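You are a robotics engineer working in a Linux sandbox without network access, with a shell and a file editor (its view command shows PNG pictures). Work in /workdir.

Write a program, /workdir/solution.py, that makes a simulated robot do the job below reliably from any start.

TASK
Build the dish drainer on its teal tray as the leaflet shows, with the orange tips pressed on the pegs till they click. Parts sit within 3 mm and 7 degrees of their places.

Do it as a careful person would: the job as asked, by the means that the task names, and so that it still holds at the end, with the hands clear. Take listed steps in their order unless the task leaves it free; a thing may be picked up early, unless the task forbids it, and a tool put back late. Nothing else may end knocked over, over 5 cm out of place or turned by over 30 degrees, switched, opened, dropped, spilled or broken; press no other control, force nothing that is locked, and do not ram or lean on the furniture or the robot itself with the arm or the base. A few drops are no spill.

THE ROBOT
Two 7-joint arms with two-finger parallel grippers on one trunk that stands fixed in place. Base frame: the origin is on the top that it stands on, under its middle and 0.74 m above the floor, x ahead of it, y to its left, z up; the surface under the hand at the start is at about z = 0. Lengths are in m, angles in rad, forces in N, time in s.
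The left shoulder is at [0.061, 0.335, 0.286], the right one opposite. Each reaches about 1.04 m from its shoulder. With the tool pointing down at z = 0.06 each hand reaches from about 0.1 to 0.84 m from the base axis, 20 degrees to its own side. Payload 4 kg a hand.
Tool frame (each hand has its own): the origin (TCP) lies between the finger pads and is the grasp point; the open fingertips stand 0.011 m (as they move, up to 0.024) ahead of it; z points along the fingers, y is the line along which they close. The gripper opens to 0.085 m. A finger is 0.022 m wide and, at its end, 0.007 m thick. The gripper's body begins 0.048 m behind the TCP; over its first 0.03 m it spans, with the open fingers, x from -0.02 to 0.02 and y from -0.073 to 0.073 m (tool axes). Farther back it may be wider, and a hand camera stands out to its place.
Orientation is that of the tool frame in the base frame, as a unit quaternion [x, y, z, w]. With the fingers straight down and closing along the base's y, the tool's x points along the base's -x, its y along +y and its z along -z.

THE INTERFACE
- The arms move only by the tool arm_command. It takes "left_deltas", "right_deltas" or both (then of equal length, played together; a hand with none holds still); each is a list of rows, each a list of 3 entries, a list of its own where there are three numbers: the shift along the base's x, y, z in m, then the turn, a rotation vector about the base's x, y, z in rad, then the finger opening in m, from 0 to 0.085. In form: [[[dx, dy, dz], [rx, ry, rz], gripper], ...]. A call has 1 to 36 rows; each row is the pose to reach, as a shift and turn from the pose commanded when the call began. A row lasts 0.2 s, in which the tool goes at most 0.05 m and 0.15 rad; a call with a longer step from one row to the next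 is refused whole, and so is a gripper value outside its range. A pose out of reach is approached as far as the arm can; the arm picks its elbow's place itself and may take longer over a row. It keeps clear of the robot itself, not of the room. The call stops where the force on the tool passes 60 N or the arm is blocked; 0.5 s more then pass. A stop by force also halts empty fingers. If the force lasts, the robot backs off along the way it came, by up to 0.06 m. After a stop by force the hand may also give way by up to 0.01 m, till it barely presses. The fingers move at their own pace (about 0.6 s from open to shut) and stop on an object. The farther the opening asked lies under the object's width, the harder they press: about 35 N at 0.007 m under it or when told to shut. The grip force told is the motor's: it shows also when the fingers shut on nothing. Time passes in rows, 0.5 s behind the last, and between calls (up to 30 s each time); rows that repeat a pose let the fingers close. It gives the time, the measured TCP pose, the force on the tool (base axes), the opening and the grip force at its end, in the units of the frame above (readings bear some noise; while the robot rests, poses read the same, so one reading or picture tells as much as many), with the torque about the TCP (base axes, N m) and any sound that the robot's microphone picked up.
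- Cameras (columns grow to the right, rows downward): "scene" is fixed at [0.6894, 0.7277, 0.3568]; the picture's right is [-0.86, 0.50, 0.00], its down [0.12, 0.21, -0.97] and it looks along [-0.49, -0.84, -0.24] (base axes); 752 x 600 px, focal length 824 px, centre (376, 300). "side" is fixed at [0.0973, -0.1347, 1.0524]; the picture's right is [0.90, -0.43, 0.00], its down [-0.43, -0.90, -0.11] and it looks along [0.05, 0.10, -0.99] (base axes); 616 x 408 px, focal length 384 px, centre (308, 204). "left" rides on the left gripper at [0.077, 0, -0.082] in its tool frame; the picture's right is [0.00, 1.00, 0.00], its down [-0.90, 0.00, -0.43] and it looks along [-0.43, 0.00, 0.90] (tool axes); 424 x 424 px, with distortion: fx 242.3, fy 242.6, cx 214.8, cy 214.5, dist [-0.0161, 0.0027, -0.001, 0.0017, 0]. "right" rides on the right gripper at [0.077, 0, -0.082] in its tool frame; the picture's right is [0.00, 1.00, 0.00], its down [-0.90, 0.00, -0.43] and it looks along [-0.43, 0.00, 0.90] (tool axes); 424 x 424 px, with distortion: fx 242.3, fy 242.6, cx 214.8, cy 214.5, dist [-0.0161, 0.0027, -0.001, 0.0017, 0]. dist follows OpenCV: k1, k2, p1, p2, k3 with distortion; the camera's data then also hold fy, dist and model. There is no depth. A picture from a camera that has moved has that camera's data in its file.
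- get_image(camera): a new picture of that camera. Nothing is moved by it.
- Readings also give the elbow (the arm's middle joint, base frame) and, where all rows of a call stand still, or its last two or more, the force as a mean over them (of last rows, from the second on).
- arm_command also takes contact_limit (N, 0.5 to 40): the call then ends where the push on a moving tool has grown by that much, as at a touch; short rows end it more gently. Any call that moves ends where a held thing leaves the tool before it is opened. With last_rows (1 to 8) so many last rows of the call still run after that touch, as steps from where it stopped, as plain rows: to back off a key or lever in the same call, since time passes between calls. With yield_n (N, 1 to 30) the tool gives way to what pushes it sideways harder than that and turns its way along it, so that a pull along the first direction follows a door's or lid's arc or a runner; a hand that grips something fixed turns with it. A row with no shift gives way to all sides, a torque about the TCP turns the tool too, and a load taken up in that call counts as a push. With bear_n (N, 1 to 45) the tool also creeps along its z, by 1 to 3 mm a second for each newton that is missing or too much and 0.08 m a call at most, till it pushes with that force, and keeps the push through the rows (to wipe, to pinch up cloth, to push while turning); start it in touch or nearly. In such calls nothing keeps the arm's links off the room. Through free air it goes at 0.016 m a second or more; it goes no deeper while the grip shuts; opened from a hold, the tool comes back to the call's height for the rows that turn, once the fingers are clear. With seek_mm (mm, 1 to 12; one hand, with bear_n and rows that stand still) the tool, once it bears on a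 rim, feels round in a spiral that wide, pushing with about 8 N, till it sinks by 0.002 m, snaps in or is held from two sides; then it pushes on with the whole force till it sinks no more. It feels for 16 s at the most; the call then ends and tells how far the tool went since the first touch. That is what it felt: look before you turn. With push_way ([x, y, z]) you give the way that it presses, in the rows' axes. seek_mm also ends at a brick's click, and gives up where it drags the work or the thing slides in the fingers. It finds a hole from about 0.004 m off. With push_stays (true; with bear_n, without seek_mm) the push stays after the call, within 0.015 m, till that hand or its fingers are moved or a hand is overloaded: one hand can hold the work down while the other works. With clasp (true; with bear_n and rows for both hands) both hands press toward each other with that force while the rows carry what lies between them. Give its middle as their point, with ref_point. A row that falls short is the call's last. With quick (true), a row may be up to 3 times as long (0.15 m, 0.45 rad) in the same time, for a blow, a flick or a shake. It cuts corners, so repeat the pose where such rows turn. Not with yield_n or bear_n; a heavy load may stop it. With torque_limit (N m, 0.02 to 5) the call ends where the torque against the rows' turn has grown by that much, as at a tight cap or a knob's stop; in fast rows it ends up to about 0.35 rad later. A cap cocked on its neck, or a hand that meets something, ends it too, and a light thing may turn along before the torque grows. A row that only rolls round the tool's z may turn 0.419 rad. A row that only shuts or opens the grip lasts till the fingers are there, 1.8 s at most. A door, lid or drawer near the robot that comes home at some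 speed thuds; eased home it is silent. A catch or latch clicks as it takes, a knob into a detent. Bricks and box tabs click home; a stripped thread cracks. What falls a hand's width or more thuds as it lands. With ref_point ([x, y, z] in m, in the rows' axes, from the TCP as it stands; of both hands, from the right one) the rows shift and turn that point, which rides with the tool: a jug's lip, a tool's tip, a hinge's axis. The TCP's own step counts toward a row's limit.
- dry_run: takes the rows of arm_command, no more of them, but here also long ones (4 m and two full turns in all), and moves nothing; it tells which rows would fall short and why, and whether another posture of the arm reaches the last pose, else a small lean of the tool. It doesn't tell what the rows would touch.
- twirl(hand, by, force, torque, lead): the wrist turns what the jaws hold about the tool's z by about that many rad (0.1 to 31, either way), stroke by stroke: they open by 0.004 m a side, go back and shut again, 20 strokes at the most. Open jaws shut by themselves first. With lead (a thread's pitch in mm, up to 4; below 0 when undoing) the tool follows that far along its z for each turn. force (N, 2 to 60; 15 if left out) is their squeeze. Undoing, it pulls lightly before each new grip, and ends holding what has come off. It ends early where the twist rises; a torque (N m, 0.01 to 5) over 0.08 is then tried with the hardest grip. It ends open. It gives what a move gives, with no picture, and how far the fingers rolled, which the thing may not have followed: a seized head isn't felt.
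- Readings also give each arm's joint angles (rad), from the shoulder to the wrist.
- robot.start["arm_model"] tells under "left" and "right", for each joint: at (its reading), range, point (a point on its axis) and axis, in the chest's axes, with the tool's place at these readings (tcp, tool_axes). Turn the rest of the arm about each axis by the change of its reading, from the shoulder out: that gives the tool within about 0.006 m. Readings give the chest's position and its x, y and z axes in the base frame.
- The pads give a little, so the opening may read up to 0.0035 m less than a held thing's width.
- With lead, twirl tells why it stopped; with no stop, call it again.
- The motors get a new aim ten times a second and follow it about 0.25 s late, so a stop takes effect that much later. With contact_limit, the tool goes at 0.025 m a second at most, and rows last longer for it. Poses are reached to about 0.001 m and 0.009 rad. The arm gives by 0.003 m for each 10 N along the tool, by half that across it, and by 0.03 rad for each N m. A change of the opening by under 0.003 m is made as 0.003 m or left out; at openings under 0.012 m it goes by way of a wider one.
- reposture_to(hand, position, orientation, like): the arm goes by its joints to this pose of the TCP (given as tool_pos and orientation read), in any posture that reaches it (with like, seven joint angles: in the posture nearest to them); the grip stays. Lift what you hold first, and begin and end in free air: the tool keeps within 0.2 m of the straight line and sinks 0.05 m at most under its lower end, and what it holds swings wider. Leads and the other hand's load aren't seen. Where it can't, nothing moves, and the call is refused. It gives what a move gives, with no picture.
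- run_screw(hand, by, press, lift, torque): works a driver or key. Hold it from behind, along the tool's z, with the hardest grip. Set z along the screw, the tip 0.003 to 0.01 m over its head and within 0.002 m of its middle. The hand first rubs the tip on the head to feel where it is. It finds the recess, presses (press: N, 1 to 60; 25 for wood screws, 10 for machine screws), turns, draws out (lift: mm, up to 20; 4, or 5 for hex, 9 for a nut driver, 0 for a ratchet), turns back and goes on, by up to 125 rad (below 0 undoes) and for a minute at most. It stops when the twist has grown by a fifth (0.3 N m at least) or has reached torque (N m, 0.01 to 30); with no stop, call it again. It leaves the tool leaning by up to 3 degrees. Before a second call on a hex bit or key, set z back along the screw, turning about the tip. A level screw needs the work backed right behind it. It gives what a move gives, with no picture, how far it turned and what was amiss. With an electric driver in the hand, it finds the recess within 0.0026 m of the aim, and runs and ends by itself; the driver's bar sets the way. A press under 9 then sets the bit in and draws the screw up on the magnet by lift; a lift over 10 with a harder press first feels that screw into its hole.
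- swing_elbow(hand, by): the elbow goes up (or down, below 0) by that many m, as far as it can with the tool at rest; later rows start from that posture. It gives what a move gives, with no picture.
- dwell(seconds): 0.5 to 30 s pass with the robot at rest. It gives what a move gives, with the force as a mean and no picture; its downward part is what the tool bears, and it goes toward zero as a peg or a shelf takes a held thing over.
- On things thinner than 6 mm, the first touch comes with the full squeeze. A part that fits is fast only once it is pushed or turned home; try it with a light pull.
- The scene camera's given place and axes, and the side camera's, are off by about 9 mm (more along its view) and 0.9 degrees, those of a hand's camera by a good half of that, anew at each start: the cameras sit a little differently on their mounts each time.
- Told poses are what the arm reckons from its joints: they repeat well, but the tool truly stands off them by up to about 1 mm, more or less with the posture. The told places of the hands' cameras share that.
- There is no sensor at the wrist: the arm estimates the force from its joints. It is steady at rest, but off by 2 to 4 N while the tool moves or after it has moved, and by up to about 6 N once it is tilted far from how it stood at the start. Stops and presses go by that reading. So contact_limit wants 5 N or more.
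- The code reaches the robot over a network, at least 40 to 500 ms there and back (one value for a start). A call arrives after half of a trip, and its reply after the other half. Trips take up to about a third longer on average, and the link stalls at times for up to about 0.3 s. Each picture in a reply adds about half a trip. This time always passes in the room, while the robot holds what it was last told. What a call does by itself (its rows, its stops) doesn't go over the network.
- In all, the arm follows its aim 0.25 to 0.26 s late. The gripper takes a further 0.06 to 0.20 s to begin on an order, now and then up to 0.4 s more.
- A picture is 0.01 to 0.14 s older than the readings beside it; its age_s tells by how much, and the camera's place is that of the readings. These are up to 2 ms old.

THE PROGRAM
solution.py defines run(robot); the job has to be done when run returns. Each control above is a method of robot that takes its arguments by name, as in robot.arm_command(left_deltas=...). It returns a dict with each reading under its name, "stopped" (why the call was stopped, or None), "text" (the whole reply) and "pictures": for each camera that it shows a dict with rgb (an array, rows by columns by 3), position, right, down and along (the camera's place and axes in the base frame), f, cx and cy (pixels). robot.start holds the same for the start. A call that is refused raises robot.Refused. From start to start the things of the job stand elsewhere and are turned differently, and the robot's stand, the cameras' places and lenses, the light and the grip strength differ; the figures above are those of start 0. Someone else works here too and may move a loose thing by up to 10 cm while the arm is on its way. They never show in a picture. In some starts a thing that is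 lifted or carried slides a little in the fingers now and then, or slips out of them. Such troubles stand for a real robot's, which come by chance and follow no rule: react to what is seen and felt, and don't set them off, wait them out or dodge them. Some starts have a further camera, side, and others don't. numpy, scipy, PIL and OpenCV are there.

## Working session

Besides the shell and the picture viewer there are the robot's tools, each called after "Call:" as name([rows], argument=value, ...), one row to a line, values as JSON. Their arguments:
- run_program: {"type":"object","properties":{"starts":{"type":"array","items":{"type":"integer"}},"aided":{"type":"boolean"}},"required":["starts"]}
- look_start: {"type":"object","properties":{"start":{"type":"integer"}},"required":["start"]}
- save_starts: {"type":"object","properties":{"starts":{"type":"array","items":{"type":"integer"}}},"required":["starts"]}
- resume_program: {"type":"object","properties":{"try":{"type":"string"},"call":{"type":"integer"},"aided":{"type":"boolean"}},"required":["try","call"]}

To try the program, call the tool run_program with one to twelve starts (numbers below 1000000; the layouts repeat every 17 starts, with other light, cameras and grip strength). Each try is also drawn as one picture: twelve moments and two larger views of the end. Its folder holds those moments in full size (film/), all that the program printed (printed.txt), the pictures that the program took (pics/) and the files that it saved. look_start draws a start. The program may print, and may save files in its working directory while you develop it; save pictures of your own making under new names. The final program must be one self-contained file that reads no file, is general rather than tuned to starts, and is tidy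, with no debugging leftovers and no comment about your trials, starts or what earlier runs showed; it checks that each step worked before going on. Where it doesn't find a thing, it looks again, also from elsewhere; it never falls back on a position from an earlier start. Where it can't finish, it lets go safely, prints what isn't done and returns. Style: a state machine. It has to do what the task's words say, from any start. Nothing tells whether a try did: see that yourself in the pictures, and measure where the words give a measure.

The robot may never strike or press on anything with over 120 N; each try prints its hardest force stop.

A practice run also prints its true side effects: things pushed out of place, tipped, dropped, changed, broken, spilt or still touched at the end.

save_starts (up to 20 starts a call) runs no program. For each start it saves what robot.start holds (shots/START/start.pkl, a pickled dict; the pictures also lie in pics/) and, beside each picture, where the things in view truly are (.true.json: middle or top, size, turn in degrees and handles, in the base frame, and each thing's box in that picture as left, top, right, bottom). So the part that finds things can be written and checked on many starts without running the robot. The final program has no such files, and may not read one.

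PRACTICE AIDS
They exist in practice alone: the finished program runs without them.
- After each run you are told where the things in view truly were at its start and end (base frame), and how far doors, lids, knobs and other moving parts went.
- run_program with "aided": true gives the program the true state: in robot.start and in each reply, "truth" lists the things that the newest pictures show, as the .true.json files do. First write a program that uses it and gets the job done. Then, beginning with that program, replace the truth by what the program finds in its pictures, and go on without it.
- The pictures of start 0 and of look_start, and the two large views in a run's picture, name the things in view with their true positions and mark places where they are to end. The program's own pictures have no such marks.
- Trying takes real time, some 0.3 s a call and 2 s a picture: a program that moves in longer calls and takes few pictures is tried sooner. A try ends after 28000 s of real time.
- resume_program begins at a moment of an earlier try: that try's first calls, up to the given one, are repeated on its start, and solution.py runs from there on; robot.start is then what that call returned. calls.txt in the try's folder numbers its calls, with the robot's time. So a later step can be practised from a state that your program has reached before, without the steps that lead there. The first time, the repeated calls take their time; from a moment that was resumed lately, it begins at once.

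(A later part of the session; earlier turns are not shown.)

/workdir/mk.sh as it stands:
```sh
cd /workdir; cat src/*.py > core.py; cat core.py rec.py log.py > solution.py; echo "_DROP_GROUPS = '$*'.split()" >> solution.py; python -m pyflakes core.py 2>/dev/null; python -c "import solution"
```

```bash
cd /workdir; cat src/g_hunt.py src/h_table.py; cat log.py rec.py
```

```text
# ---------------------------------------------------------------- parts that have fallen

CELL = 3 * MM
HUNT_ROUNDS = ((2000, 30, 5, 10, 3.0), (500, 60, 3, 5, 2.0), (150, 120, 1.5, 2.5, 1.2))  # kept, tries, mm, degrees, blur


def height_map(solids, ceiling):
    """For each cell of the table, the top of the solids that stay under a ceiling."""
    heights = np.zeros([round((high - low) / CELL) for low, high in WORKSPACE], np.float32)
    outlines = [Solids(pose, half, [is_round]).skin(1.0) for pose, half, is_round in zip(solids.poses, solids.halves, solids.rounds)]
    for points in sorted(outlines, key=lambda points: points[:, 2].max()):
        if points[:, 2].max() < ceiling:
            cells = np.round((points[:, 1::-1] - (WORKSPACE[1][0], WORKSPACE[0][0])) / CELL).astype(np.int32)
            cv2.fillConvexPoly(heights, cv2.convexHull(cells), points[:, 2].max())
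    return heights


def strange_edges(view, shape, bodies, others):
    """The edges in a shape's colours that no known body accounts for, as vectors of twice their angle."""
    dx, dy = (cv2.Sobel(view.soft, cv2.CV_32F, *order, scale=1 / 8) for order in ((1, 0), (0, 1)))
    xx, yy, xy = (dx * dx).sum(-1), (dy * dy).sum(-1), (dx * dy).sum(-1)
    wanted = cv2.dilate(view.colours[np.unique(shape.edges[:, 10]).astype(int)].max(0), np.ones((5, 5)))
    for body in bodies:
        for x, y in view.project(body.pose, trace(view, body.shape, body.pose, others).points):
            cv2.circle(wanted, (round(x), round(y)), 3, 0, -1)
    columns, rows = grid(*(np.arange(4, size, 8) for size in view.size))
    floor = view.on_level(np.c_[columns, rows], 0.0)
    screens = view.hand + Solids(*(array[others.halves.max(1) > 0.14] for array in (others.poses, others.halves, others.rounds)))
    useless = screens.hide(view.camera()[:3, 3], floor) | (floor[:, 0] < WORKSPACE[0][0])
    wanted *= 1 - cv2.resize(useless.reshape(view.size // 8).T.astype(np.float32), tuple(view.size))
    return np.dstack([xx - yy, 2 * xy]) * (wanted / (xx + yy + 0.06 ** 2))[..., None]


def agreement(edges, poses, views, fields):
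    """For each pose, how well the edge samples run along the fields' edges."""
    total = np.zeros(len(poses))
    for view, strange in zip(views, fields):
        for batch in np.array_split(np.arange(len(poses)), 1 + len(poses) // 5000):
            pixels = view.project(poses[batch], edges[:, :3])
            dx, dy = np.moveaxis(unit(view.project(poses[batch], edges[:, :3] + MM * edges[:, 3:6]) - pixels), -1, 0)
            scale = view.focal[0] / np.linalg.norm(poses[batch, :3, 3] - view.told[:3, 3], axis=1)
            values = pick(strange, pixels + np.dstack([dy, -dx]) * np.outer(scale, edges[:, 9])[..., None])
            total[batch] += (values[..., 0] * (dy * dy - dx * dx) - values[..., 1] * 2 * dx * dy).mean(1)
    return total / len(views)


def dropped(shape, spots, others, random):
    """Random poses of a shape's middle over the spots, in which it touches what is under it."""
    faces = np.array([frame([0, 0, 0], pose[:3, :3]) for pose, _ in rests(shape)])
    poses = turn("z", random.uniform(0, 2 * math.pi, len(spots))) @ faces[random.integers(len(faces), size=len(spots))]
    tilts = random.normal(size=(len(spots), 3)) * random.choice([0, 0.2, 0.7], size=(len(spots), 1))
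    poses[:, :3, :3] = Rotation.from_rotvec(tilts).as_matrix() @ poses[:, :3, :3]
    poses[:, :2, 3] = spots
    skin = random.permutation(shape.skin)[:48] - shape.middle
    for batch, ceiling in zip(np.array_split(poses, 16), itertools.cycle([0.04, 0.04, 0.04, 0.135])):
        points = moved(batch, skin)
        under = pick(height_map(others, ceiling), (points[..., 1::-1] - (WORKSPACE[1][0], WORKSPACE[0][0])) / CELL)
        batch[:, 2, 3] = (under - points[..., 2]).max(1)
    return poses


def hunt(shape, place, views, bodies, others):
    """Likely poses, best first, of a part that lies anyhow, most probably near a place."""
    random = np.random.default_rng(len(views))
    fields = [cv2.copyMakeBorder(strange_edges(view, shape, bodies, others)[1:-1, 1:-1], 1, 1, 1, 1, cv2.BORDER_CONSTANT)
              for view in views]

    def blurred(width):
        return [cv2.GaussianBlur(strange, (0, 0), width) for strange in fields]

    xs, ys = (np.arange(low, high, CELL) for low, high in WORKSPACE)
    cells = np.c_[(*grid(xs, ys, [0.015]),)]
    busy = sum(pick(np.linalg.norm(strange, axis=-1), view.project(np.eye(4), cells).reshape(len(xs), len(ys), 2))
               for view, strange in zip(views, blurred(2)))
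    busy = cv2.GaussianBlur(busy, (0, 0), 0.3 * np.ptp(shape.skin, axis=0).max() / CELL).ravel().astype(float) ** 2
    busy *= 0.03 + np.exp(-(np.linalg.norm(cells[:, :2] - place[:2], axis=1) / 0.16) ** 2) + 1e-12
    poses = dropped(shape, random.choice(cells[:, :2], 240000, p=busy / busy.sum()), others, random)
    edges = random.permutation(shape.edges)
    edges[:, :3] -= shape.middle
    merits = agreement(edges[:32], poses, views, blurred(4))
    for kept, tries, stride, swing, width in HUNT_ROUNDS:
        poses = poses[np.argsort(-merits)[:kept]]
        steps = random.normal(size=(kept, tries, 6)) * spread_of(stride, swing) * np.linspace(0, 1.3, tries)[:, None]
        brood = np.array([nudged(pose, step) for pose, step in zip(poses, steps)])
        merits = agreement(edges[:64], brood.reshape(-1, 4, 4), views, blurred(width)).reshape(kept, tries)
        poses, merits = brood[np.arange(kept), merits.argmax(1)], merits.max(1)
    chosen = []
    for pose in poses[np.argsort(-merits)]:
        if all(gap(pose, other)[0] > 8 * MM or pose[:3, 2] @ other[:3, 2] < 0.97 for other in chosen):
            chosen.append(pose)
    return np.array(chosen[:8]) @ shift(*-shape.middle)


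# ---------------------------------------------------------------- what is on the table

SEEN = {TRAY: 0.56, HOOP_STAND: 0.38, PEG_STAND: 0.38, HOOP: 0.38, CUP: 0.38, DIVIDER: 0.38, PEG: 0.48, TIP: 0.35}
ON_TABLE = spread_of((3, 3, 1), (0.25, 0.25, 2.5))
LOOSE = spread_of((3, 3, 1), (0.7, 0.7, 2.5))
IN_SOCKET = spread_of((0.7, 0.7, 1.2), (1.5, 2, 1.5))


def look_for(whole, shape, views, others, count):
    """Fits, best first, for `count` things of a shape that stand on the table where its colour shows."""
    kind = KINDS[shape]
    mark, span = np.multiply(kind.mark, MM), 2 * math.pi / kind.turns
    reach = np.linalg.norm(shape.skin[:, :2] - mark[:2], axis=1).max()
    poses = turn("z", np.linspace(0, span, math.ceil(span / min(0.018 / reach, 0.53)), endpoint=False)) @ shift(*-mark[:2])
    guesses = [shift(*spot[:2]) @ poses for spot in patches(views, others, kind.colour, mark[2], kind.patch * MM, 4 * count)]
    return search(whole, guesses, kind.doubt * MM, views, others, spread_of((6, 6, 2), (0.7, 0.7, 5)), 3 + 2 * count)


def misfit(pose, seat):
    """How far a part's foot is beside and above its seat, and how much it leans there."""
    offset = inverse(seat) @ pose
    return math.hypot(*offset[:2, 3]), offset[2, 3], math.acos(min(offset[2, 2], 1))


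class Table:
    """The things that have been found, and how they ride on each other."""

    def __init__(self):
        self.bodies, self.lost = [], []

    def add(self, shape, pose, host=None, seat=None):
        body = Body(shape, pose, host, seat)
        self.bodies.append(body)
        for part, place in STOCK.get(shape, ()):
            self.add(part, pose @ place, body, place)
        return body

    def having(self, shape):
        return [body for body in self.bodies if body.shape is shape]

    def riders(self, body):
        """Everything that moves along with a body."""
        direct = [other for other in self.bodies if other.host is body]
        return direct + [rider for other in direct for rider in self.riders(other)]

    def known(self, *without):
        return [body for body in self.bodies if body not in without and body not in self.lost]

    def solids(self, *without):
        return sum((body.shape.solids.at(body.pose) for body in self.known(*without)), ROBOT_SOLIDS)

    def apart(self, body):
        """A body's shape together with its riders, and the solids of everything else."""
        riders = self.riders(body)
        whole = body.shape.carrying([(r.shape, inverse(body.pose) @ r.pose) for r in riders], body.shape in STOCK)
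        return whole, self.solids(body, *riders).grown(MM)

    def move(self, body, pose):
        for rider in self.riders(body):
            rider.pose = pose @ inverse(body.pose) @ rider.pose
        body.pose = pose

    def confirm(self, body, views):
        """Refits a body where it is believed to be; tells whether it shows there."""
        if body.host:
            expected, spread, pivot = body.host.pose @ body.seat, IN_SOCKET * (2 if body.host.shape in STOCK else 1), None
        elif body.shape in (TRAY, *STOCK):
            expected, spread, pivot = levelled(body.pose), ON_TABLE, None
        else:
            expected, spread, pivot = body.pose, LOOSE, shift(*moved(body.pose, body.shape.middle[None])[0])
        whole, others = self.apart(body)
        found = fit(whole, expected, views, others, spread, pivot)
        shows = found.quality > SEEN[body.shape]
        if shows:
            self.move(body, found.pose)
        return shows

    def discover(self, shape, views, count):
        """Adds up to `count` things of a shape that stand on the table anywhere in the views."""
        whole, added = shape.carrying(STOCK.get(shape, ()), True), []
        for found in look_for(whole, shape, views, self.solids().grown(MM), count):
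            new = all(gap(found.pose, body.pose)[0] > 15 * MM for body in added)
            if new and len(added) < count and found.quality > KINDS[shape].sure:
                added.append(self.add(shape, found.pose))
        return added

    def discover_leaflets(self, views):
        """Adds the leaflets that stand along the back of the table, and the wall behind them."""
        guesses = [shift(0.56, y) @ turn("z", np.radians(np.arange(-108, -70, 6))) for y in np.arange(-0.7, 0.5, 0.15)]
        for found in search(LEAFLET, guesses, 0.1, views, self.solids(), spread_of((8, 8, 3), (0.7, 0.7, 4)), 12):
            if found.quality > 0.3 and all(gap(found.pose, body.pose)[0] > 0.4 for body in self.having(LEAFLET)):
                self.add(LEAFLET, levelled(found.pose))
        if self.having(LEAFLET) and not self.having(WALL):
            self.add(WALL, shift(max(body.pose[0, 3] for body in self.having(LEAFLET)) + 0.13))

    def rediscover(self, body, views, seats=()):
        """Finds a body that was moved or has fallen, maybe into one of the seats; tells whether it did."""
        shape, (whole, others) = body.shape, self.apart(body)
        if shape in (TRAY, *STOCK):
            fits = look_for(whole, shape, views, others, 1)
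        else:
            fits = [fit(whole, pose, best_views(views, shape, pose, others, 4), others, spread_of(2.5, 3), pose @ shift(*shape.middle))
                    for pose in (*hunt(shape, body.pose[:3, 3], views, self.known(body), others), *seats)]
        fits = [found for found in fits if found.quality > max(KINDS[shape].sure, SEEN[shape] - 0.05)
                and moved(found.pose, shape.skin)[:, 2].min() > -5 * MM]
        if fits:
            body.host = None
            self.move(body, max(fits, key=lambda found: found.evidence).pose)
        return bool(fits)


# ---- dev logging
import random as _rnd
_LOG = []
def _log(*a):
    with open('log.txt', 'a') as f: print(*a, file=f)
_SH = {'drainer tray': TRAY, 'plate hoop': HOOP, 'cup peg': PEG, 'cutlery cup': CUP, 'cup divider': DIVIDER, 'peg tip': TIP, 'hoop block': HOOP_STAND, 'peg block': PEG_STAND}
_R = [None]; _J = [None]
_fit = fit
_so = lambda s: (s.poses, s.halves, s.rounds)
def fit(shape, pose, views, others, spread, pivot=None):
    f = _fit(shape, pose, views, others, spread, pivot); _all.append(f)
    if _in[0]:
        with open('fits.pkl', 'ab') as o: _pk.dump(dict(n=_R[0].n, name=shape.name, solids=_so(shape.solids), edges=shape.edges.astype(np.float32), pose=pose, views=[(v.n, v.mount.error) for v in views], others=_so(others), spread=spread, pivot=pivot, result=f.pose, q=f.quality), o)
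    return f
_in = [False]; _all = []
_look = Rig.look
def look(self, hand):
    v = _look(self, hand); v.n = _R[0].n; v.truth = _R[0].truth; return v
Rig.look = look
def _vs_truth(shape, pose, views):
    c = [t for v in views for t in v.truth or [] if _SH.get(t['name']) is shape]
    if not c: return ''
    m = moved(pose, shape.middle[None])[0]; t = min(c, key=lambda t: np.linalg.norm(m - t['centre']))
    return f" err {((m - t['centre']) * 1000).round(1)} tt {t['tilt']}"
def _tilt(p): return round(math.degrees(math.acos(min(p[2, 2], 1))), 1)
def _mm(d): return (d[:3] * 1000).round(1)
_confirm = Table.confirm
def confirm(self, body, views):
    before = body.pose; _in[0] = True; ok = _confirm(self, body, views); _in[0] = False; f = _all[-1]; _all.clear(); d = difference(f.pose, before)
    _log(f"     #{_R[0].n} {body.shape.name} {'ok' if ok else 'NO'} v{len(views)} q{f.quality:.2f} s{f.shown:.0f} d{_mm(d)} r{math.degrees(np.linalg.norm(d[3:])):.1f} tilt {_tilt(f.pose)}" + _vs_truth(body.shape, f.pose, views))
    return ok
Table.confirm = confirm
_held = Job.held_fit
def held_fit(self, views):
    _in[0] = True; f, s = _held(self, views); _in[0] = False; a, b = _all[-2:]; _all.clear(); d = difference(f.pose, self.plan.part.pose)
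    _log(f"     #{_R[0].n} held {self.plan.part.shape.name} v{len(views)} q{f.quality:.2f} ev {a.evidence:.0f}/{b.evidence:.0f} {'SLID' if f is b else 'doubt' if s else ''} d{_mm(d)} r{math.degrees(np.linalg.norm(d[3:])):.1f} tilt {_tilt(f.pose)}" + _vs_truth(self.plan.part.shape, f.pose, views))
    if f is b: _LOG.append(f'{self.slot.name}:slid')
    return f, s
Job.held_fit = held_fit
_watch = Job.watch
def watch(self):
    ok = _watch(self); _LOG.append(f"{self.slot.name}:watch{'' if ok else ' NONE'}"); _log('     watch', ok); return ok
Job.watch = watch
_redis = Table.rediscover
def rediscover(self, body, views, seats=()):
    with open('finds.pkl', 'ab') as o: _pk.dump(dict(n=_R[0].n, body=self.bodies.index(body), bodies=[(b.shape.name, b.pose, b in self.lost) for b in self.bodies], seats=list(seats), views=[(v.n, v.mount.error) for v in views]), o)
    _all.clear(); ok = _redis(self, body, views, seats)
    _log(f'     #{_R[0].n} rediscover', body.shape.name, ok, f'v{len(views)}', ' | '.join(f'q{f.quality:.2f} e{f.evidence:.0f} {(moved(f.pose, body.shape.middle[None])[0] * 1000).round()} t{_tilt(f.pose):.0f}' for f in sorted(_all, key=lambda f: -f.evidence)[:3]), _vs_truth(body.shape, body.pose, views)); return ok
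Table.rediscover = rediscover
_search = search
def search(shape, *a, **k):
    F = _search(shape, *a, **k)
    _log('     search', shape.name, ' | '.join(f'q{f.quality:.2f} s{f.shown:.0f} {(f.pose[:3, 3] * 1000).round()} t{_tilt(f.pose):.0f}' for f in F[:5])); return F
_play = Rig.play
def play(self, hand, poses, **o):
    J = _J[0]
    if _DROP[0] and J.holding and hand == J.plan.hand and len(poses) > 5:
        _DROP[0] = False; k = _rnd.randrange(1, len(poses) - 1); steps = poses[:k + 3][-20:]
        if k + 3 > 20: _play(self, hand, poses[:k + 3 - 20])
        kw = self.rows(hand, steps)
        for row in kw[hand + '_deltas'][-3:]: row[2] = min(J.plan.width + 0.006, 0.085)
        self.note(self.robot.arm_command(**kw)); _log(f'     DROPPED at row {k} of {len(poses)}'); self.jaws(hand, self.openings[hand]); return False
    ok = _play(self, hand, poses, **o); r = self.reading
    if 'left the tool' in str(r['stopped']): _LOG.append(f'{J.slot.name}:SLIP')
    if not ok or r.get('heard') or 'bear_n' in o:
        d = difference(self.tool(hand), poses[-1]); why = (r['stopped'] or 'SHORT ' + str(r[hand + '_joint angles'])) if not ok else ''
        _log(f"     #{_R[0].n} play {list(o.values())[:2]} off {_mm(d)} F{r[hand + '_force']} w{r[hand + '_width'] * 1000:.1f} {why[why.find('):') + 2:][:45]} {r.get('heard') or ''}")
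    return ok
Rig.play = play
_DROP = [False]; _DROPS = set()
def _wrap(name):
    f = getattr(Job, name)
    def g(self):
        t = _tm.process_time()
        if name == 'carry' and self.slot.name in _DROPS: _DROPS.discard(self.slot.name); _DROP[0] = True; _LOG.append(f'{self.slot.name}:DROP')
        try: s = f(self)
        except Exception as e:
            _log(f'  {name} RAISED {e!r} line', _tb.extract_tb(e.__traceback__)[-1].name, _tb.extract_tb(e.__traceback__)[-1].lineno); _LOG.append(f'{self.slot.name}:{name}!')
            if name in ('insert', 'press'): _log('     left', round(self.height_left() * 1000, 1))
            raise
        x = ''
        if name == 'choose' and s is State.APPROACH:
            p = self.plan; x = f"==== {self.slot.name} {p.hand} {'ASIDE ' + str(_tilt(p.ending)) if p.aside else ''} lean {math.degrees(math.atan2(-p.grasp[2, 0], -p.grasp[2, 2])):.0f} w{p.grip.width} cost {p.cost % 20:.1f} at {(p.part.pose[:3, 3] * 1000).round()} tilt {_tilt(p.part.pose)}"
        if name in ('align', 'check') and s is not State.FIND and self.slot.base.part:
            o = inverse(self.seat()) @ self.plan.part.pose; x = f'misfit {_mm(o[:3, 3])} lean {_tilt(o)} w{self.rig.width(self.plan.hand) * 1000:.1f}'
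        if name in ('insert', 'press') and self.holding: x += f' left {self.height_left() * 1000:.1f}'
        if name == 'calibrate': x = str({h: (m.error * [1e3, 1e3, 1e3, 57, 57, 57, 100]).round(1) for h, m in self.rig.mounts.items()})
        if s is State.SET_DOWN: _LOG.append(f'{self.slot.name}:set down')
        if s is State.FIND: _LOG.append(f'{self.slot.name}:{name}>lost {self.table.lost[-1].shape.name}')
        _log(f'  {name} -> {s.name} #{_R[0].n} t{_R[0].clock:.0f} cpu{_tm.process_time() - t:.1f} {x}'); return s
    setattr(Job, name, g)
for _s in State:
    if _s is not State.DONE: _wrap(_s.name.lower())
def run(robot):
    np.set_printoptions(suppress=True, linewidth=250)
    _R[0] = Recorder(robot); _J[0] = Job(_R[0]); _rnd.seed(int(np.asarray(robot.start['pictures']['scene']['rgb']).sum()))
    for group in _DROP_GROUPS: _DROPS.add(_rnd.choice([s.name for s in _J[0].slots if any(g in s.name for g in group.split('|'))]))
    try: _J[0].run()
    finally:
        out = []; last = None
        for e in _LOG:
            slot, what = e.split(':'); out.append(what if slot == last else f'[{slot}] {what}'); last = slot
        print(f't{_R[0].clock:.0f} ' + ', '.join(out)[:700])


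# ---- dev recorder
import pickle as _pk, time as _tm, traceback as _tb
class Recorder:
    def __init__(s, robot):
        s._r = robot; s.Refused = robot.Refused; s.start = robot.start; s._f = open('calls.pkl', 'wb'); s.n = 0; s.clock = 0
        s._dump('start', {}, robot.start)
    def _dump(s, name, kw, o):
        if isinstance(o, dict):
            s.clock = o.get('clock', s.clock); s.truth = o.get('truth')
            o = dict(o); o['pictures'] = {k: dict(p, rgb=cv2.imencode('.png', np.asarray(p['rgb'], np.uint8))[1].tobytes()) for k, p in (o.get('pictures') or {}).items()}
        _pk.dump((name, kw, o), s._f); s._f.flush(); s.n += 1
    def __getattr__(s, name):
        f = getattr(s._r, name)
        def call(**kw):
            if s.n > 800: raise SystemExit('too many calls')
            try: o = f(**kw)
            except s.Refused as e:
                s._dump(name, kw, 'REFUSED ' + str(e)); raise
            s._dump(name, kw, o); return o
        return call
```

```bash
cd /workdir; cat src/i_job.py
```

```text
# ---------------------------------------------------------------- the job

State = enum.Enum("State", "START SURVEY CALIBRATE TAKE_STOCK CHOOSE APPROACH GRASP CARRY ALIGN INSERT PRESS "
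                           "RELEASE CHECK FIND RECOVER SET_DOWN INSPECT LEAVE DONE")
OVER_LEAFLETS = 0.3
SURVEY_SPOTS = ((0.2, 0.36), (0.46, 0.3), (0.27, 0.06))
WANTED = {HOOP_STAND: 1, PEG_STAND: 1, CUP: 1, TIP: 3}
FEELING = [np.eye(4)] + [shift(1.5 * MM * math.cos(a), 1.5 * MM * math.sin(a)) for a in np.radians([0, 180, 60, 240, 120, 300])]
MOST_SETBACKS, MOST_JAMS = 8, 4
TIME_ALLOWED = 1500
DOWN = [0, 0, -1]


class Blocked(Exception):
    """A move had no clear way, or didn't get to its end."""


class Job:
    """The state machine: each state is the method of its name, which returns the next state."""

    def __init__(self, robot):
        self.rig, self.table, self.slots = Rig(robot), Table(), leaflet_slots()
        self.slot, self.plan, self.failed_plans = self.slots[0], None, []
        self.hold = None  # while a part is in the hand, the tool's pose on it
        self.out = []  # the hands that aren't parked
        self.calibrated, self.views = [], []
        self.surveys, self.inspections, self.tray_just_found = 0, 0, False

    def run(self):
        state = State.START
        while state is not State.DONE:
            if self.rig.clock > TIME_ALLOWED or self.slot.setbacks > MOST_SETBACKS + 3:
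                state = State.LEAVE
            try:
                state = getattr(self, state.name.lower())()
            except (Blocked, self.rig.robot.Refused):
                self.slot.setbacks += 1
                state = State.DONE if state is State.LEAVE else State.RECOVER
        undone = [slot.name for slot in self.slots if not slot.part]
        print("Not done: " + ", ".join(undone) + "." if undone else "The dish drainer is built.")

    # ---- moving and looking

    @property
    def tray(self):
        return self.slots[0].part

    @property
    def holding(self):
        return self.hold is not None

    def carried(self, hand):
        return [self.plan.part] if self.holding and hand == self.plan.hand else []

    def riding(self, hand):
        """Points of the hand and of what it holds, in the tool's frame."""
        points = hand_skin(round(max(self.rig.width(hand), self.rig.openings[hand]) / MM))
        for part in self.carried(hand):
            points = np.r_[points, moved(inverse(self.plan.grasp), part.shape.skin)]
        return points

    def other_arm(self, hand):
        return sum((self.rig.arm(other) for other in self.out if other != hand), Solids())

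    def obstacles(self, hand):
        return self.table.solids(*self.carried(hand)) + self.other_arm(hand)

    def travel(self, hand, goal, lowest=CRUISE):
        if hand not in self.out:
            self.out.append(hand)
        rows = route(hand, self.rig.tool(hand), goal, self.riding(hand), self.obstacles(hand), lowest)
        if rows is None or not self.rig.play(hand, rows + [goal]):
            raise Blocked

    def park_all(self, but=None):
        for hand in self.out[::-1]:
            if hand != but:
                self.travel(hand, parking(hand), CRUISE if self.calibrated else OVER_LEAFLETS)
                self.rig.reposture(hand, parking(hand))
                self.out.remove(hand)

    def rise(self, hand, level=CRUISE):
        self.rig.line(hand, lifted(self.rig.tool(hand), self.riding(hand), level), 0.02)

    def look(self, hand):
        for part in self.carried(hand):
            part.pose = self.rig.tool(hand) @ inverse(self.plan.grasp)
        view = self.rig.look(hand)
        view.hand += self.other_arm(hand)
        return view

    def look_round(self, hand, target, distance, slants, count, lowest=CRUISE):
        """Pictures of a point from several sides."""
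        self.park_all(but=hand)
        views = []
        for tool in viewpoints(hand, self.rig.tool(hand), self.riding(hand), self.obstacles(hand), target, distance, slants, count, lowest):
            self.travel(hand, tool, lowest - 0.01)
            views.append(self.look(hand))
            for part in self.carried(hand):
                views[-1].hand += part.shape.solids.at(part.pose)
        return views

    def overview(self, hands):
        """Pictures of the whole table from high up, from other places each time."""
        scatter, views = np.random.default_rng(self.surveys).uniform(-0.06, 0.06, 2) * (self.surveys > 0), []
        self.surveys += 1
        lowest = CRUISE if self.calibrated else OVER_LEAFLETS + 0.01
        for hand in sorted(hands, key=lambda hand: hand not in self.out):
            for x, y in SURVEY_SPOTS + scatter:
                views += self.look_round(hand, (x, y if hand == "left" else -y, 0), 0.48, (0, 10, 20), 1, lowest)
        return views

    def close_views(self, body):
        place = np.r_[moved(body.pose, body.shape.middle[None])[0, :2], 0.03]
        hand = self.plan.hand if self.holding else self.nearest_hand(place)
        self.back_off()
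        if not self.holding:
            self.rig.openings[hand] = 0.085
        return self.look_round(hand, place, 0.39 if self.holding else 0.29, (10, 22, 34), 4)

    def back_off(self):
        for hand in self.out:
            self.rise(hand)

    def nearest_hand(self, place):
        return min(HANDS, key=lambda hand: np.linalg.norm(SHOULDER[hand] - place) - 0.2 * (hand in self.out))

    # ---- the part in work

    def seat(self):
        """The pose that the part is to have."""
        return self.slot.base.part.pose @ self.slot.seat @ self.plan.ending

    def tool_over_seat(self, height):
        """The tool's pose with the part upright, its foot that high over the seat."""
        seat, tray = self.seat(), self.tray.pose
        return frame(seat[:3, 3] + height * seat[:3, 2], (tray @ levelled(inverse(tray) @ seat))[:3, :3]) @ self.plan.grasp

    def height_left(self):
        """How far the held part still is over its seat."""
        return misfit(self.rig.tool(self.plan.hand) @ inverse(self.plan.grasp), self.seat())[1]

    def still_holding(self):
        if self.holding and abs(self.rig.width(self.plan.hand) - self.plan.width) > 4.5 * MM:
            self.plan.part.pose = self.rig.tool(self.plan.hand) @ inverse(self.plan.grasp)
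            self.open_jaws(TAKING_PLAY)
        return self.holding

    def open_jaws(self, play):
        self.rig.jaws(self.plan.hand, min(self.plan.width + play, 0.085))
        self.hold = None

    def held_plans(self, seat):
        plan = self.plan
        return plans_for(plan.part, seat, self.table.solids(plan.part), {plan.hand: 0}, (plan.grasp, plan.grip))

    def put_aside(self):
        """Lowers the held part till it touches a free place of the table, and lets go."""
        self.plan = self.plan if self.plan.aside else next(self.held_plans(None), self.plan)
        hand, part = self.plan.hand, self.plan.part
        self.park_all(but=hand)
        if self.plan.aside:
            self.travel(hand, lifted(self.plan.ending @ self.plan.grasp, self.riding(hand)))
        lowest = moved(self.rig.tool(hand), self.riding(hand))[:, 2].min()
        self.rig.line(hand, shift(z=-lowest - 3 * MM) @ self.rig.tool(hand), 0.005, contact_limit=7)
        part.pose = self.plan.ending if self.plan.aside else self.rig.tool(hand) @ inverse(self.plan.grasp)
        self.open_jaws(LEAVING_PLAY)
        self.rise(hand)

    def sits_right(self, part, views):
        """Whether the pictures show a part in its seat, as closely as the task asks."""
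        self.table.confirm(self.tray, views)
        if not self.table.confirm(part, views):
            return False
        beside, above, lean = misfit(part.pose, part.host.pose @ part.seat)
        return beside < 3 * MM and above < 3 * MM and lean < 7 * DEG

    def lose(self, body):
        self.slot.setbacks += 1
        self.table.lost = [other for other in self.table.lost if other is not body] + [body]
        return State.FIND

    def watch(self):
        """Brings the free hand to where it sees the held part from the side; tells whether it could."""
        hand, part = next(hand for hand in HANDS if hand != self.plan.hand), self.plan.part
        arm = self.other_arm(hand)
        obstacles = self.table.solids(part) + arm + arm.at(shift(z=-self.height_left()))
        target = moved(part.pose, part.shape.middle[None] / 2)[0]
        tools = viewpoints(hand, self.rig.tool(hand), self.riding(hand), obstacles, target, 0.32, (35, 45, 55), 1,
                           along=self.rig.tool(self.plan.hand)[:3, 1])
        for tool in tools:
            self.travel(hand, tool)
        return bool(tools)

    def held_fit(self, views):
        """The held part's fit, and whether it seems to have slid; one view may be deceived in that."""
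        part, grip = self.plan.part, self.plan.grip
        expected = self.rig.tool(self.plan.hand) @ inverse(self.hold)
        firm, slid = (fit(part.shape, expected, views, self.table.solids(part).grown(MM), grip.play(sliding),
                          expected @ grip.pinch(self.hold)) for sliding in (False, True))
        gain = (slid.evidence - firm.evidence) / max(slid.evidence, 1) * (gap(slid.pose, firm.pose)[0] > 1.5 * MM)
        return slid if gain > (0.04 if len(views) > 1 else 0.25) else firm, gain > 0.04

    def sight(self):
        """Measures the held part and its seat; gives the state to go to where that fails.

        In any doubt the other hand comes and adds its view.
        """
        part, base, tool = self.plan.part, self.slot.base.part, self.rig.tool(self.plan.hand)
        if not self.still_holding():
            return self.lose(part)
        views = [self.look(hand) for hand in self.out]
        shown = [self.table.confirm(body, views) for body in dict.fromkeys([self.tray, base])]
        found, has_slid = self.held_fit(views)
        doubt = has_slid or found.quality < SEEN[part.shape] or not shown[-1] or self.plan.jams or -tool[2, 2] < 0.75
        if doubt and len(self.out) == 1 and self.watch():
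            return self.sight()
        if not any(shown) and not self.tray_just_found:
            return self.lose(self.tray)
        if base is not self.tray and not shown[-1]:
            self.slot.base.part = None
            self.lose(base)
            return State.SET_DOWN
        if found.quality < SEEN[part.shape] - 0.1:
            raise Blocked
        part.pose, self.plan.grasp = found.pose, inverse(found.pose) @ tool
        slid, turned = gap(self.plan.grasp, self.hold)
        if slid > 3 * MM or turned > 3 * DEG:
            self.hold = self.plan.grip.settled(self.plan.grasp)
            return self.replan()
        return None

    def replan(self):
        """Sees whether a part that slid in the fingers can still be set in, and turned which way."""
        plans = list(self.held_plans(self.slot.base.part.pose @ self.slot.seat))
        if not plans:
            return State.SET_DOWN
        if any(np.allclose(plan.ending, self.plan.ending) for plan in plans):
            return None
        self.plan.ending = plans[0].ending
        return State.CARRY

    def best_plan(self, part):
        """The best untried way for a part to its seat: straight there, or by putting it down another way first."""
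        seat, obstacles = self.slot.base.part.pose @ self.slot.seat, self.table.solids(part)
        extra = 0 if self.plan and part is self.plan.part else 20

        def untried(goal):
            plans = plans_for(part, goal, obstacles, {hand: extra + 0.4 * (hand not in self.out) for hand in HANDS})
            return (plan for plan in plans if not any(plan.resembles(other) for other in self.failed_plans))

        plans = list(itertools.islice(untried(seat), 1))
        if not part.host and (not plans or plans[0].cost > extra + 5):
            plans.append(way_round(part, seat, obstacles, untried(None)))
        return min(filter(None, plans), key=lambda plan: plan.cost, default=None)

    # ---- the states

    def start(self):
        for hand in HANDS:
            self.rise(hand, OVER_LEAFLETS + 0.05)
        for hand in HANDS:
            self.rig.reposture(hand, parking(hand))
        self.out = []
        return State.SURVEY

    def survey(self):
        """Finds the tray, and the leaflets that the hands have to keep clear of."""
        if self.surveys > 3:
            return State.LEAVE
        self.table, self.calibrated = Table(), []
        self.views = self.overview(HANDS)
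        self.slots[0].part = next(iter(self.table.discover(TRAY, self.views, 1)), None)
        self.table.discover_leaflets(self.views)
        return State.CALIBRATE if self.tray and (self.table.having(LEAFLET) or self.surveys > 1) else State.SURVEY

    def calibrate(self):
        """Finds how each hand's camera truly sits, from pictures of the tray."""
        hand = next(hand for hand in HANDS[::-1] if hand not in self.calibrated)
        views = self.look_round(hand, self.tray.pose[:3, 3], 0.3, (10, 28), 5)
        found = views and calibrate(TRAY, self.tray.pose, views)
        if not found or found.quality < 0.62:
            self.rig.mounts[hand].error = np.zeros(7)
            return State.SURVEY
        self.table.move(self.tray, found.pose)
        self.views += views
        self.calibrated.append(hand)
        return State.TAKE_STOCK if len(self.calibrated) == len(HANDS) else State.CALIBRATE

    def take_stock(self):
        """Finds the parts, in the pictures at hand or else in new ones."""
        views, self.views, complete = self.views or self.overview(HANDS), [], True
        for shape, count in WANTED.items():
            unknown = count - len(self.table.having(shape))
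            if unknown > 0:
                complete &= len(self.table.discover(shape, views, unknown)) == unknown
        return State.CHOOSE if complete or self.surveys > 2 else State.TAKE_STOCK

    def choose(self):
        """Takes the leaflet's next step, and picks the part, the hand and the grasp for it."""
        open_slots = [slot for slot in self.slots[1:] if not slot.part and slot.base.part and slot.setbacks < MOST_SETBACKS]
        if not open_slots:
            return State.INSPECT
        self.slot = open_slots[0]
        parts = [part for part in self.table.known(*(slot.part for slot in self.slots)) if part.shape is self.slot.shape]
        if not parts:
            self.slot.setbacks += 1
            lost = [body for body in self.table.lost if body.shape is self.slot.shape]
            return self.lose(lost[0]) if lost else State.TAKE_STOCK
        plan = min(filter(None, map(self.best_plan, parts)), key=lambda plan: plan.cost, default=None)
        if plan is None:
            self.failed_plans = []
            return self.lose(parts[self.slot.setbacks % len(parts)])
        self.plan = plan
        return State.APPROACH

    def approach(self):
        """Looks at the part from close by, to see that it is still there and just where."""
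        hand, part = self.plan.hand, self.plan.part
        self.park_all(but=hand)
        self.rig.openings[hand] = min(self.plan.width + TAKING_PLAY, 0.085)
        self.travel(hand, lifted(part.pose @ self.plan.grasp @ shift(z=-0.06), self.riding(hand)))
        views = [self.look(hand)]
        if part.host:
            self.table.confirm(part.host, views)
        return State.GRASP if self.table.confirm(part, views) else self.lose(part)

    def grasp(self):
        """Goes down to the part, sees it between the fingers, and takes it."""
        hand, part = self.plan.hand, self.plan.part
        goal = part.pose @ self.plan.grasp
        self.rig.line(hand, lifted(goal, self.riding(hand)))
        arrived = self.rig.line(hand, goal, 0.01, contact_limit=12)
        if not self.table.confirm(part, [self.look(hand)]):
            return self.lose(part)
        if not arrived:
            raise Blocked
        self.rig.jaws(hand, max(self.plan.width - 10 * MM, 0))
        self.plan.grasp = self.hold = self.plan.grip.settled(inverse(part.pose) @ self.rig.tool(hand))
        if not self.still_holding():
            self.failed_plans.append(self.plan)
            return self.lose(part)
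        part.host = None
        self.rig.line(hand, shift(z=0.03) @ self.rig.tool(hand), 0.01)
        return State.CARRY

    def carry(self):
        """Brings the part high over its seat."""
        hand = self.plan.hand
        if not self.still_holding():
            return self.lose(self.plan.part)
        if self.plan.aside or self.plan.jams >= MOST_JAMS or self.slot.setbacks >= MOST_SETBACKS:
            return State.SET_DOWN
        self.park_all(but=hand)
        self.travel(hand, lifted(self.tool_over_seat(self.slot.depth + 0.03), self.riding(hand)))
        return self.sight() or State.ALIGN

    def align(self):
        """Lowers the part to just over its seat, correcting by the pictures."""
        hand = self.plan.hand
        for clear in np.array([18, 4, 4, 4]) * MM:
            if not self.rig.line(hand, self.tool_over_seat(self.slot.depth + clear), 0.01, contact_limit=10):
                raise Blocked
            trouble = self.sight()
            if trouble:
                return trouble
            if clear < 5 * MM and misfit(self.plan.part.pose, self.seat())[0] < 0.7 * MM:
                break
        return State.INSERT

    def insert(self):
        """Lowers the part into its seat; where it meets the rim instead, it feels for the opening."""
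        hand, depth = self.plan.hand, self.slot.depth
        firmly_held = len(self.plan.grip.lines) > 1
        self.rig.heard.clear()
        for offset in FEELING[:1] if firmly_held else FEELING:
            mouth, inside, home = (offset @ self.tool_over_seat(height) for height in (depth + 3 * MM, depth - 6 * MM, -5 * MM))
            rows = straight(self.rig.tool(hand), mouth, 2 * MM) + straight(mouth, inside, 2 * MM) + straight(inside, home, 4 * MM)
            self.rig.play(hand, rows, contact_limit=7)
            if firmly_held and self.still_holding() and self.height_left() > 3.5 * MM:
                self.rig.play(hand, [self.rig.tool(hand)] * 5, bear_n=10, seek_mm=4, push_way=DOWN)
            if not self.still_holding() or self.height_left() < -4 * MM:
                break
            if self.height_left() < depth - 4 * MM:
                return State.PRESS
        raise Blocked

    def press(self):
        """Presses the part home, a tip till it clicks."""
        hand, part = self.plan.hand, self.plan.part
        for force in (25, 35) if part.shape is TIP else (12,):
            if not self.is_home():
                self.rig.play(hand, [self.rig.tool(hand)] * 5, bear_n=force, push_way=DOWN)
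                self.rig.unload(hand)
        if self.still_holding() and self.is_home():
            views = [self.look(hand) for hand in self.out]
            part.host, part.seat = self.slot.base.part, self.slot.seat @ self.plan.ending
            if self.sits_right(part, views) or part.shape is TIP:
                return State.RELEASE
            part.host = None
        raise Blocked

    def is_home(self):
        if self.plan.part.shape is TIP:
            return "snap" in "".join(self.rig.heard)
        return self.height_left() < 3 * MM

    def release(self):
        hand = self.plan.hand
        self.rig.unload(hand)
        self.open_jaws(LEAVING_PLAY)
        self.rig.line(hand, lifted(shift(z=0.04) @ self.rig.tool(hand), self.riding(hand)), 0.015)
        return State.CHECK

    def check(self):
        """Sees that the part stayed in its seat."""
        part = self.plan.part
        if not self.sits_right(part, [self.look(hand) for hand in self.out]) and not self.sits_right(part, self.close_views(part)):
            return self.lose(part)
        self.slot.part, self.failed_plans, self.tray_just_found = part, [], False
        return State.CHOOSE

    def find(self):
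        """Looks for a lost thing round where it was, then all over the table."""
        table, body, views = self.table, self.table.lost[-1], []
        seats = [slot.base.part.pose @ slot.seat for slot in self.slots[1:] if slot.shape is body.shape and slot.base.part]
        seats += [stand.pose @ seat for stand in table.bodies for shape, seat in STOCK.get(stand.shape, ()) if shape is body.shape]
        for wide in (False, True):
            views += self.overview([self.plan.hand] if self.holding else HANDS) if wide else self.close_views(body)
            host = body.host
            in_place = host and (table.confirm(host, views) or table.rediscover(host, views)) and table.confirm(body, views)
            if in_place or table.rediscover(body, views, seats):
                table.lost.pop()
                self.tray_just_found |= body is self.tray
                break
        if self.tray in table.lost:
            return State.LEAVE
        return State.CARRY if self.holding else State.CHOOSE

    def recover(self):
        """Backs off after a move that failed."""
        had_part, has_part = self.holding, self.still_holding()
        self.back_off()
        if len(self.calibrated) < len(HANDS):
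            return State.START
        if has_part:
            self.plan.jams, self.tray_just_found = self.plan.jams + 1, False
            return State.FIND if self.tray in self.table.lost else State.CARRY
        if had_part:
            self.slot.setbacks -= 1
            return self.lose(self.plan.part)
        if self.plan:
            self.failed_plans.append(self.plan)
        return State.CHOOSE

    def set_down(self):
        """Lets go of a part that can't be set in as it is held."""
        self.put_aside()
        self.slot.setbacks += 1
        return State.CHOOSE

    def inspect(self):
        """Looks at the whole drainer from two sides; what has left its seat is done again."""
        self.inspections += 1
        middle = self.tray.pose[:3, 3] + [0, 0, 0.05]
        views = self.look_round(self.nearest_hand(middle), middle, 0.33, (15, 30), 2)
        for slot in self.slots[1:]:
            part = slot.part
            if part and not self.sits_right(part, views) and not self.sits_right(part, self.close_views(part)):
                self.slot, slot.part = slot, None
                if self.inspections < 3:
                    return self.lose(part)
        return State.LEAVE

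    def leave(self):
        if self.still_holding():
            self.put_aside()
        self.park_all()
        return State.DONE


def run(robot):
    Job(robot).run()
```

```bash
cd /workdir; cat rp.py fv.py fv2.py lg.sh tr.py ed.py; ls runs; ls runs/* | head -60
```

```text
from tv import *
import sys
def calls(run):
    f=open(f'runs/{run}/calls.pkl','rb'); L=[]
    while True:
        try: n,kw,o=pickle.load(f)
        except Exception: return L
        if isinstance(o,dict):
            for p in o['pictures'].values(): p['rgb']=cv2.imdecode(np.frombuffer(p['rgb'],np.uint8),1)
        L.append((n,kw,o))
def views(run,M=None):
    M=M or {h:Mount() for h in HANDS}; V=[]; w={h:0.085 for h in HANDS}
    for i,(n,kw,o) in enumerate(calls(run)):
        if not isinstance(o,dict): continue
        for h in HANDS: w[h]=o.get(h+'_width',w[h])
        if n=='get_image':
            h=kw['camera']; v=View(o['pictures'][h],M[h],w[h]); v.h=h; v.rgb=o['pictures'][h]['rgb']; v.i=i
            v.truth=[(SH[t['name']],foot(t),t) for t in o.get('truth') or [] if t['name'] in SH]; v.all=o.get('truth'); V.append(v)
    return V,M
# fv.py RUN n[:name] ... : overlays of the fits made at these calls
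from rp import *
NAME={s.name:s for s in KINDS}
def fits(run):
    f=open(f'runs/{run}/fits.pkl','rb'); L=[]
    while True:
        try: d=pickle.load(f)
        except Exception: return L
        s=Shape(d['name'],0); s.solids=Solids(*d['solids']); s.edges=d['edges'].astype(float); d['shape']=s; d['others']=Solids(*d['others']); L.append(d)
_C={}
def getviews(run,d):
    if run not in _C: _C.clear(); _C[run]=calls(run)
    L=_C[run]; V=[]
    for n,e in d['views']:
        name,kw,o=L[n-1]; h=kw['camera']; w=next(x[2][h+'_width'] for x in L[n-1::-1] if isinstance(x[2],dict) and h+'_width' in x[2])
        v=View(o['pictures'][h],Mount(e),w); v.all=o.get('truth'); V.append(v)
    return V
if __name__=='__main__':
    run=sys.argv[1]; F=fits(run); ims=[]
    for a in sys.argv[2:]:
        n=int(a.split(':')[0]); D=[d for d in F if d['n']==n][::-1]
        if ':' in a: D.sort(key=lambda d:not d['name'].startswith(a.split(':')[1]))
        v=getviews(run,D[0])[0]; seen=set(); items=[]
        for d in D:
            if d['name'] not in seen: items.append((d['shape'],d['result'],d['others'])); seen.add(d['name'])
        ims.append(draw(v,items,k=4,crop=800))
    mont(ims,'v/m1.png',2 if len(ims)<5 else 3,1 if len(ims)<5 else 0.7)
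# fv2.py RUN:n[:name] ... overlays from several runs
from fv import *
ims=[]; crop=800
for a in sys.argv[1:]:
    if a.isdigit(): crop=int(a); continue
    p=a.split(':'); run=p[0] if '_' in p[0] else p[0].replace('.','_start').zfill(0); n=int(p[1])
    D=[d for d in fits(run) if d['n']==n][::-1]
    if len(p)>2: D.sort(key=lambda d:not d['name'].startswith(p[2]))
    v=getviews(run,D[0])[0]; seen=set(); items=[]
    for d in D:
        if d['name'] not in seen: items.append((d['shape'],d['result'],d['others'])); seen.add(d['name'])
    ims.append(draw(v,items,k=4,crop=crop) if crop else draw(v,items,k=2))
mont(ims,'v/m1.png',2 if len(ims)<5 else 3,0.9 if len(ims)<5 else 0.7)
# lg.sh RUN 'slot' [N] : the log of one slot
awk -v p="==== $2" 'index($0,"====") {on=index($0,p)>0} on' runs/${1/./_start}/log.txt | sed -e 's/ cpu[0-9.]*//; s/^ *//; s/  */ /g; s/\[ /[/g; s/the force on the tool changed.*//; s/ttilt/tt/' | head -${3:-40} | cut -c1-${4:-150}
# tr.py RUN a b name : true places along the calls
from rp import *
L=calls(sys.argv[1].replace('.','_start')); a,b=map(int,sys.argv[2:4]); last=None
for i in range(a-1,b):
    n,kw,o=L[i]
    if not isinstance(o,dict): print(i+1,n,o); continue
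    T=[(np.round(np.array(t['centre'])*1000).astype(int).tolist(),t['yaw'],t['tilt']) for t in o.get('truth') or [] if sys.argv[4] in t['name']]
    h=next((h for h in HANDS if h+'_deltas' in kw),None)
    print(i+1,n[:3],h and len(kw[h+'_deltas']),o.get('clock',''),h and (np.round(np.array(o[h+'_tool_pos'])*1000).astype(int).tolist(),o[h+'_width']),(o.get('stopped') or '')[:70],o.get('heard') or '',T if T!=last else ''); last=T
def sub(fn,a,b):
    fn='/workdir/src/'+fn if '.py' in fn and '/' not in fn and fn[1]=='_' else fn
    s=open(fn).read(); assert s.count(a)==1,(fn,a,s.count(a)); open(fn,'w').write(s.replace(a,b))
002_start0
003_start0
004_start0
005_start6
006_start0
007_start0
007_start1
007_start10
007_start3
009_start1
009_start11
009_start12
009_start13
009_start14
009_start15
009_start2
009_start4
009_start5
009_start7
009_start8
009_start9
010_start0
010_start3
011_start0
011_start3
011_start4
011_start6
012_start0
012_start1
012_start2
012_start3
012_start4
012_start6
013_start0
013_start1
013_start2
013_start3
013_start4
013_start5
013_start6
013_start7
rp
runs/002_start0:
calls.txt
cup0.pkl
cup0.png
cup1.pkl
cup1.png
film
film.png
hoop0.pkl
hoop0.png
hoop1.pkl
hoop1.png
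leaf0.pkl
leaf0.png
leaf_0_0.pkl
leaf_0_0.png
leaf_0_1.pkl
leaf_0_1.png
leaf_0_2.pkl
leaf_0_2.png
leaf_0_3.pkl
leaf_0_3.png
leaf_1_0.pkl
leaf_1_0.png
leaf_1_1.pkl
leaf_1_1.png
leaf_1_2.pkl
leaf_1_2.png
leaf_1_3.pkl
leaf_1_3.png
peg0.pkl
peg0.png
peg1.pkl
peg1.png
pics
printed.txt
solution.py
tip0.pkl
tip0.png
tray0.pkl
tray0.png
tray1.pkl
tray1.png
tray2.pkl
tray2.png

runs/003_start0:
calls.txt
film
film.png
left_hoop_0.pkl
left_hoop_0.png
left_hoop_1.pkl
left_hoop_1.png
left_hoop_2.pkl
left_hoop_2.png
left_hoop_3.pkl
left_hoop_3.png
left_hoop_4.pkl
left_hoop_4.png
```

```bash
cd /workdir; sh mk.sh
```

```text
(no output)
```

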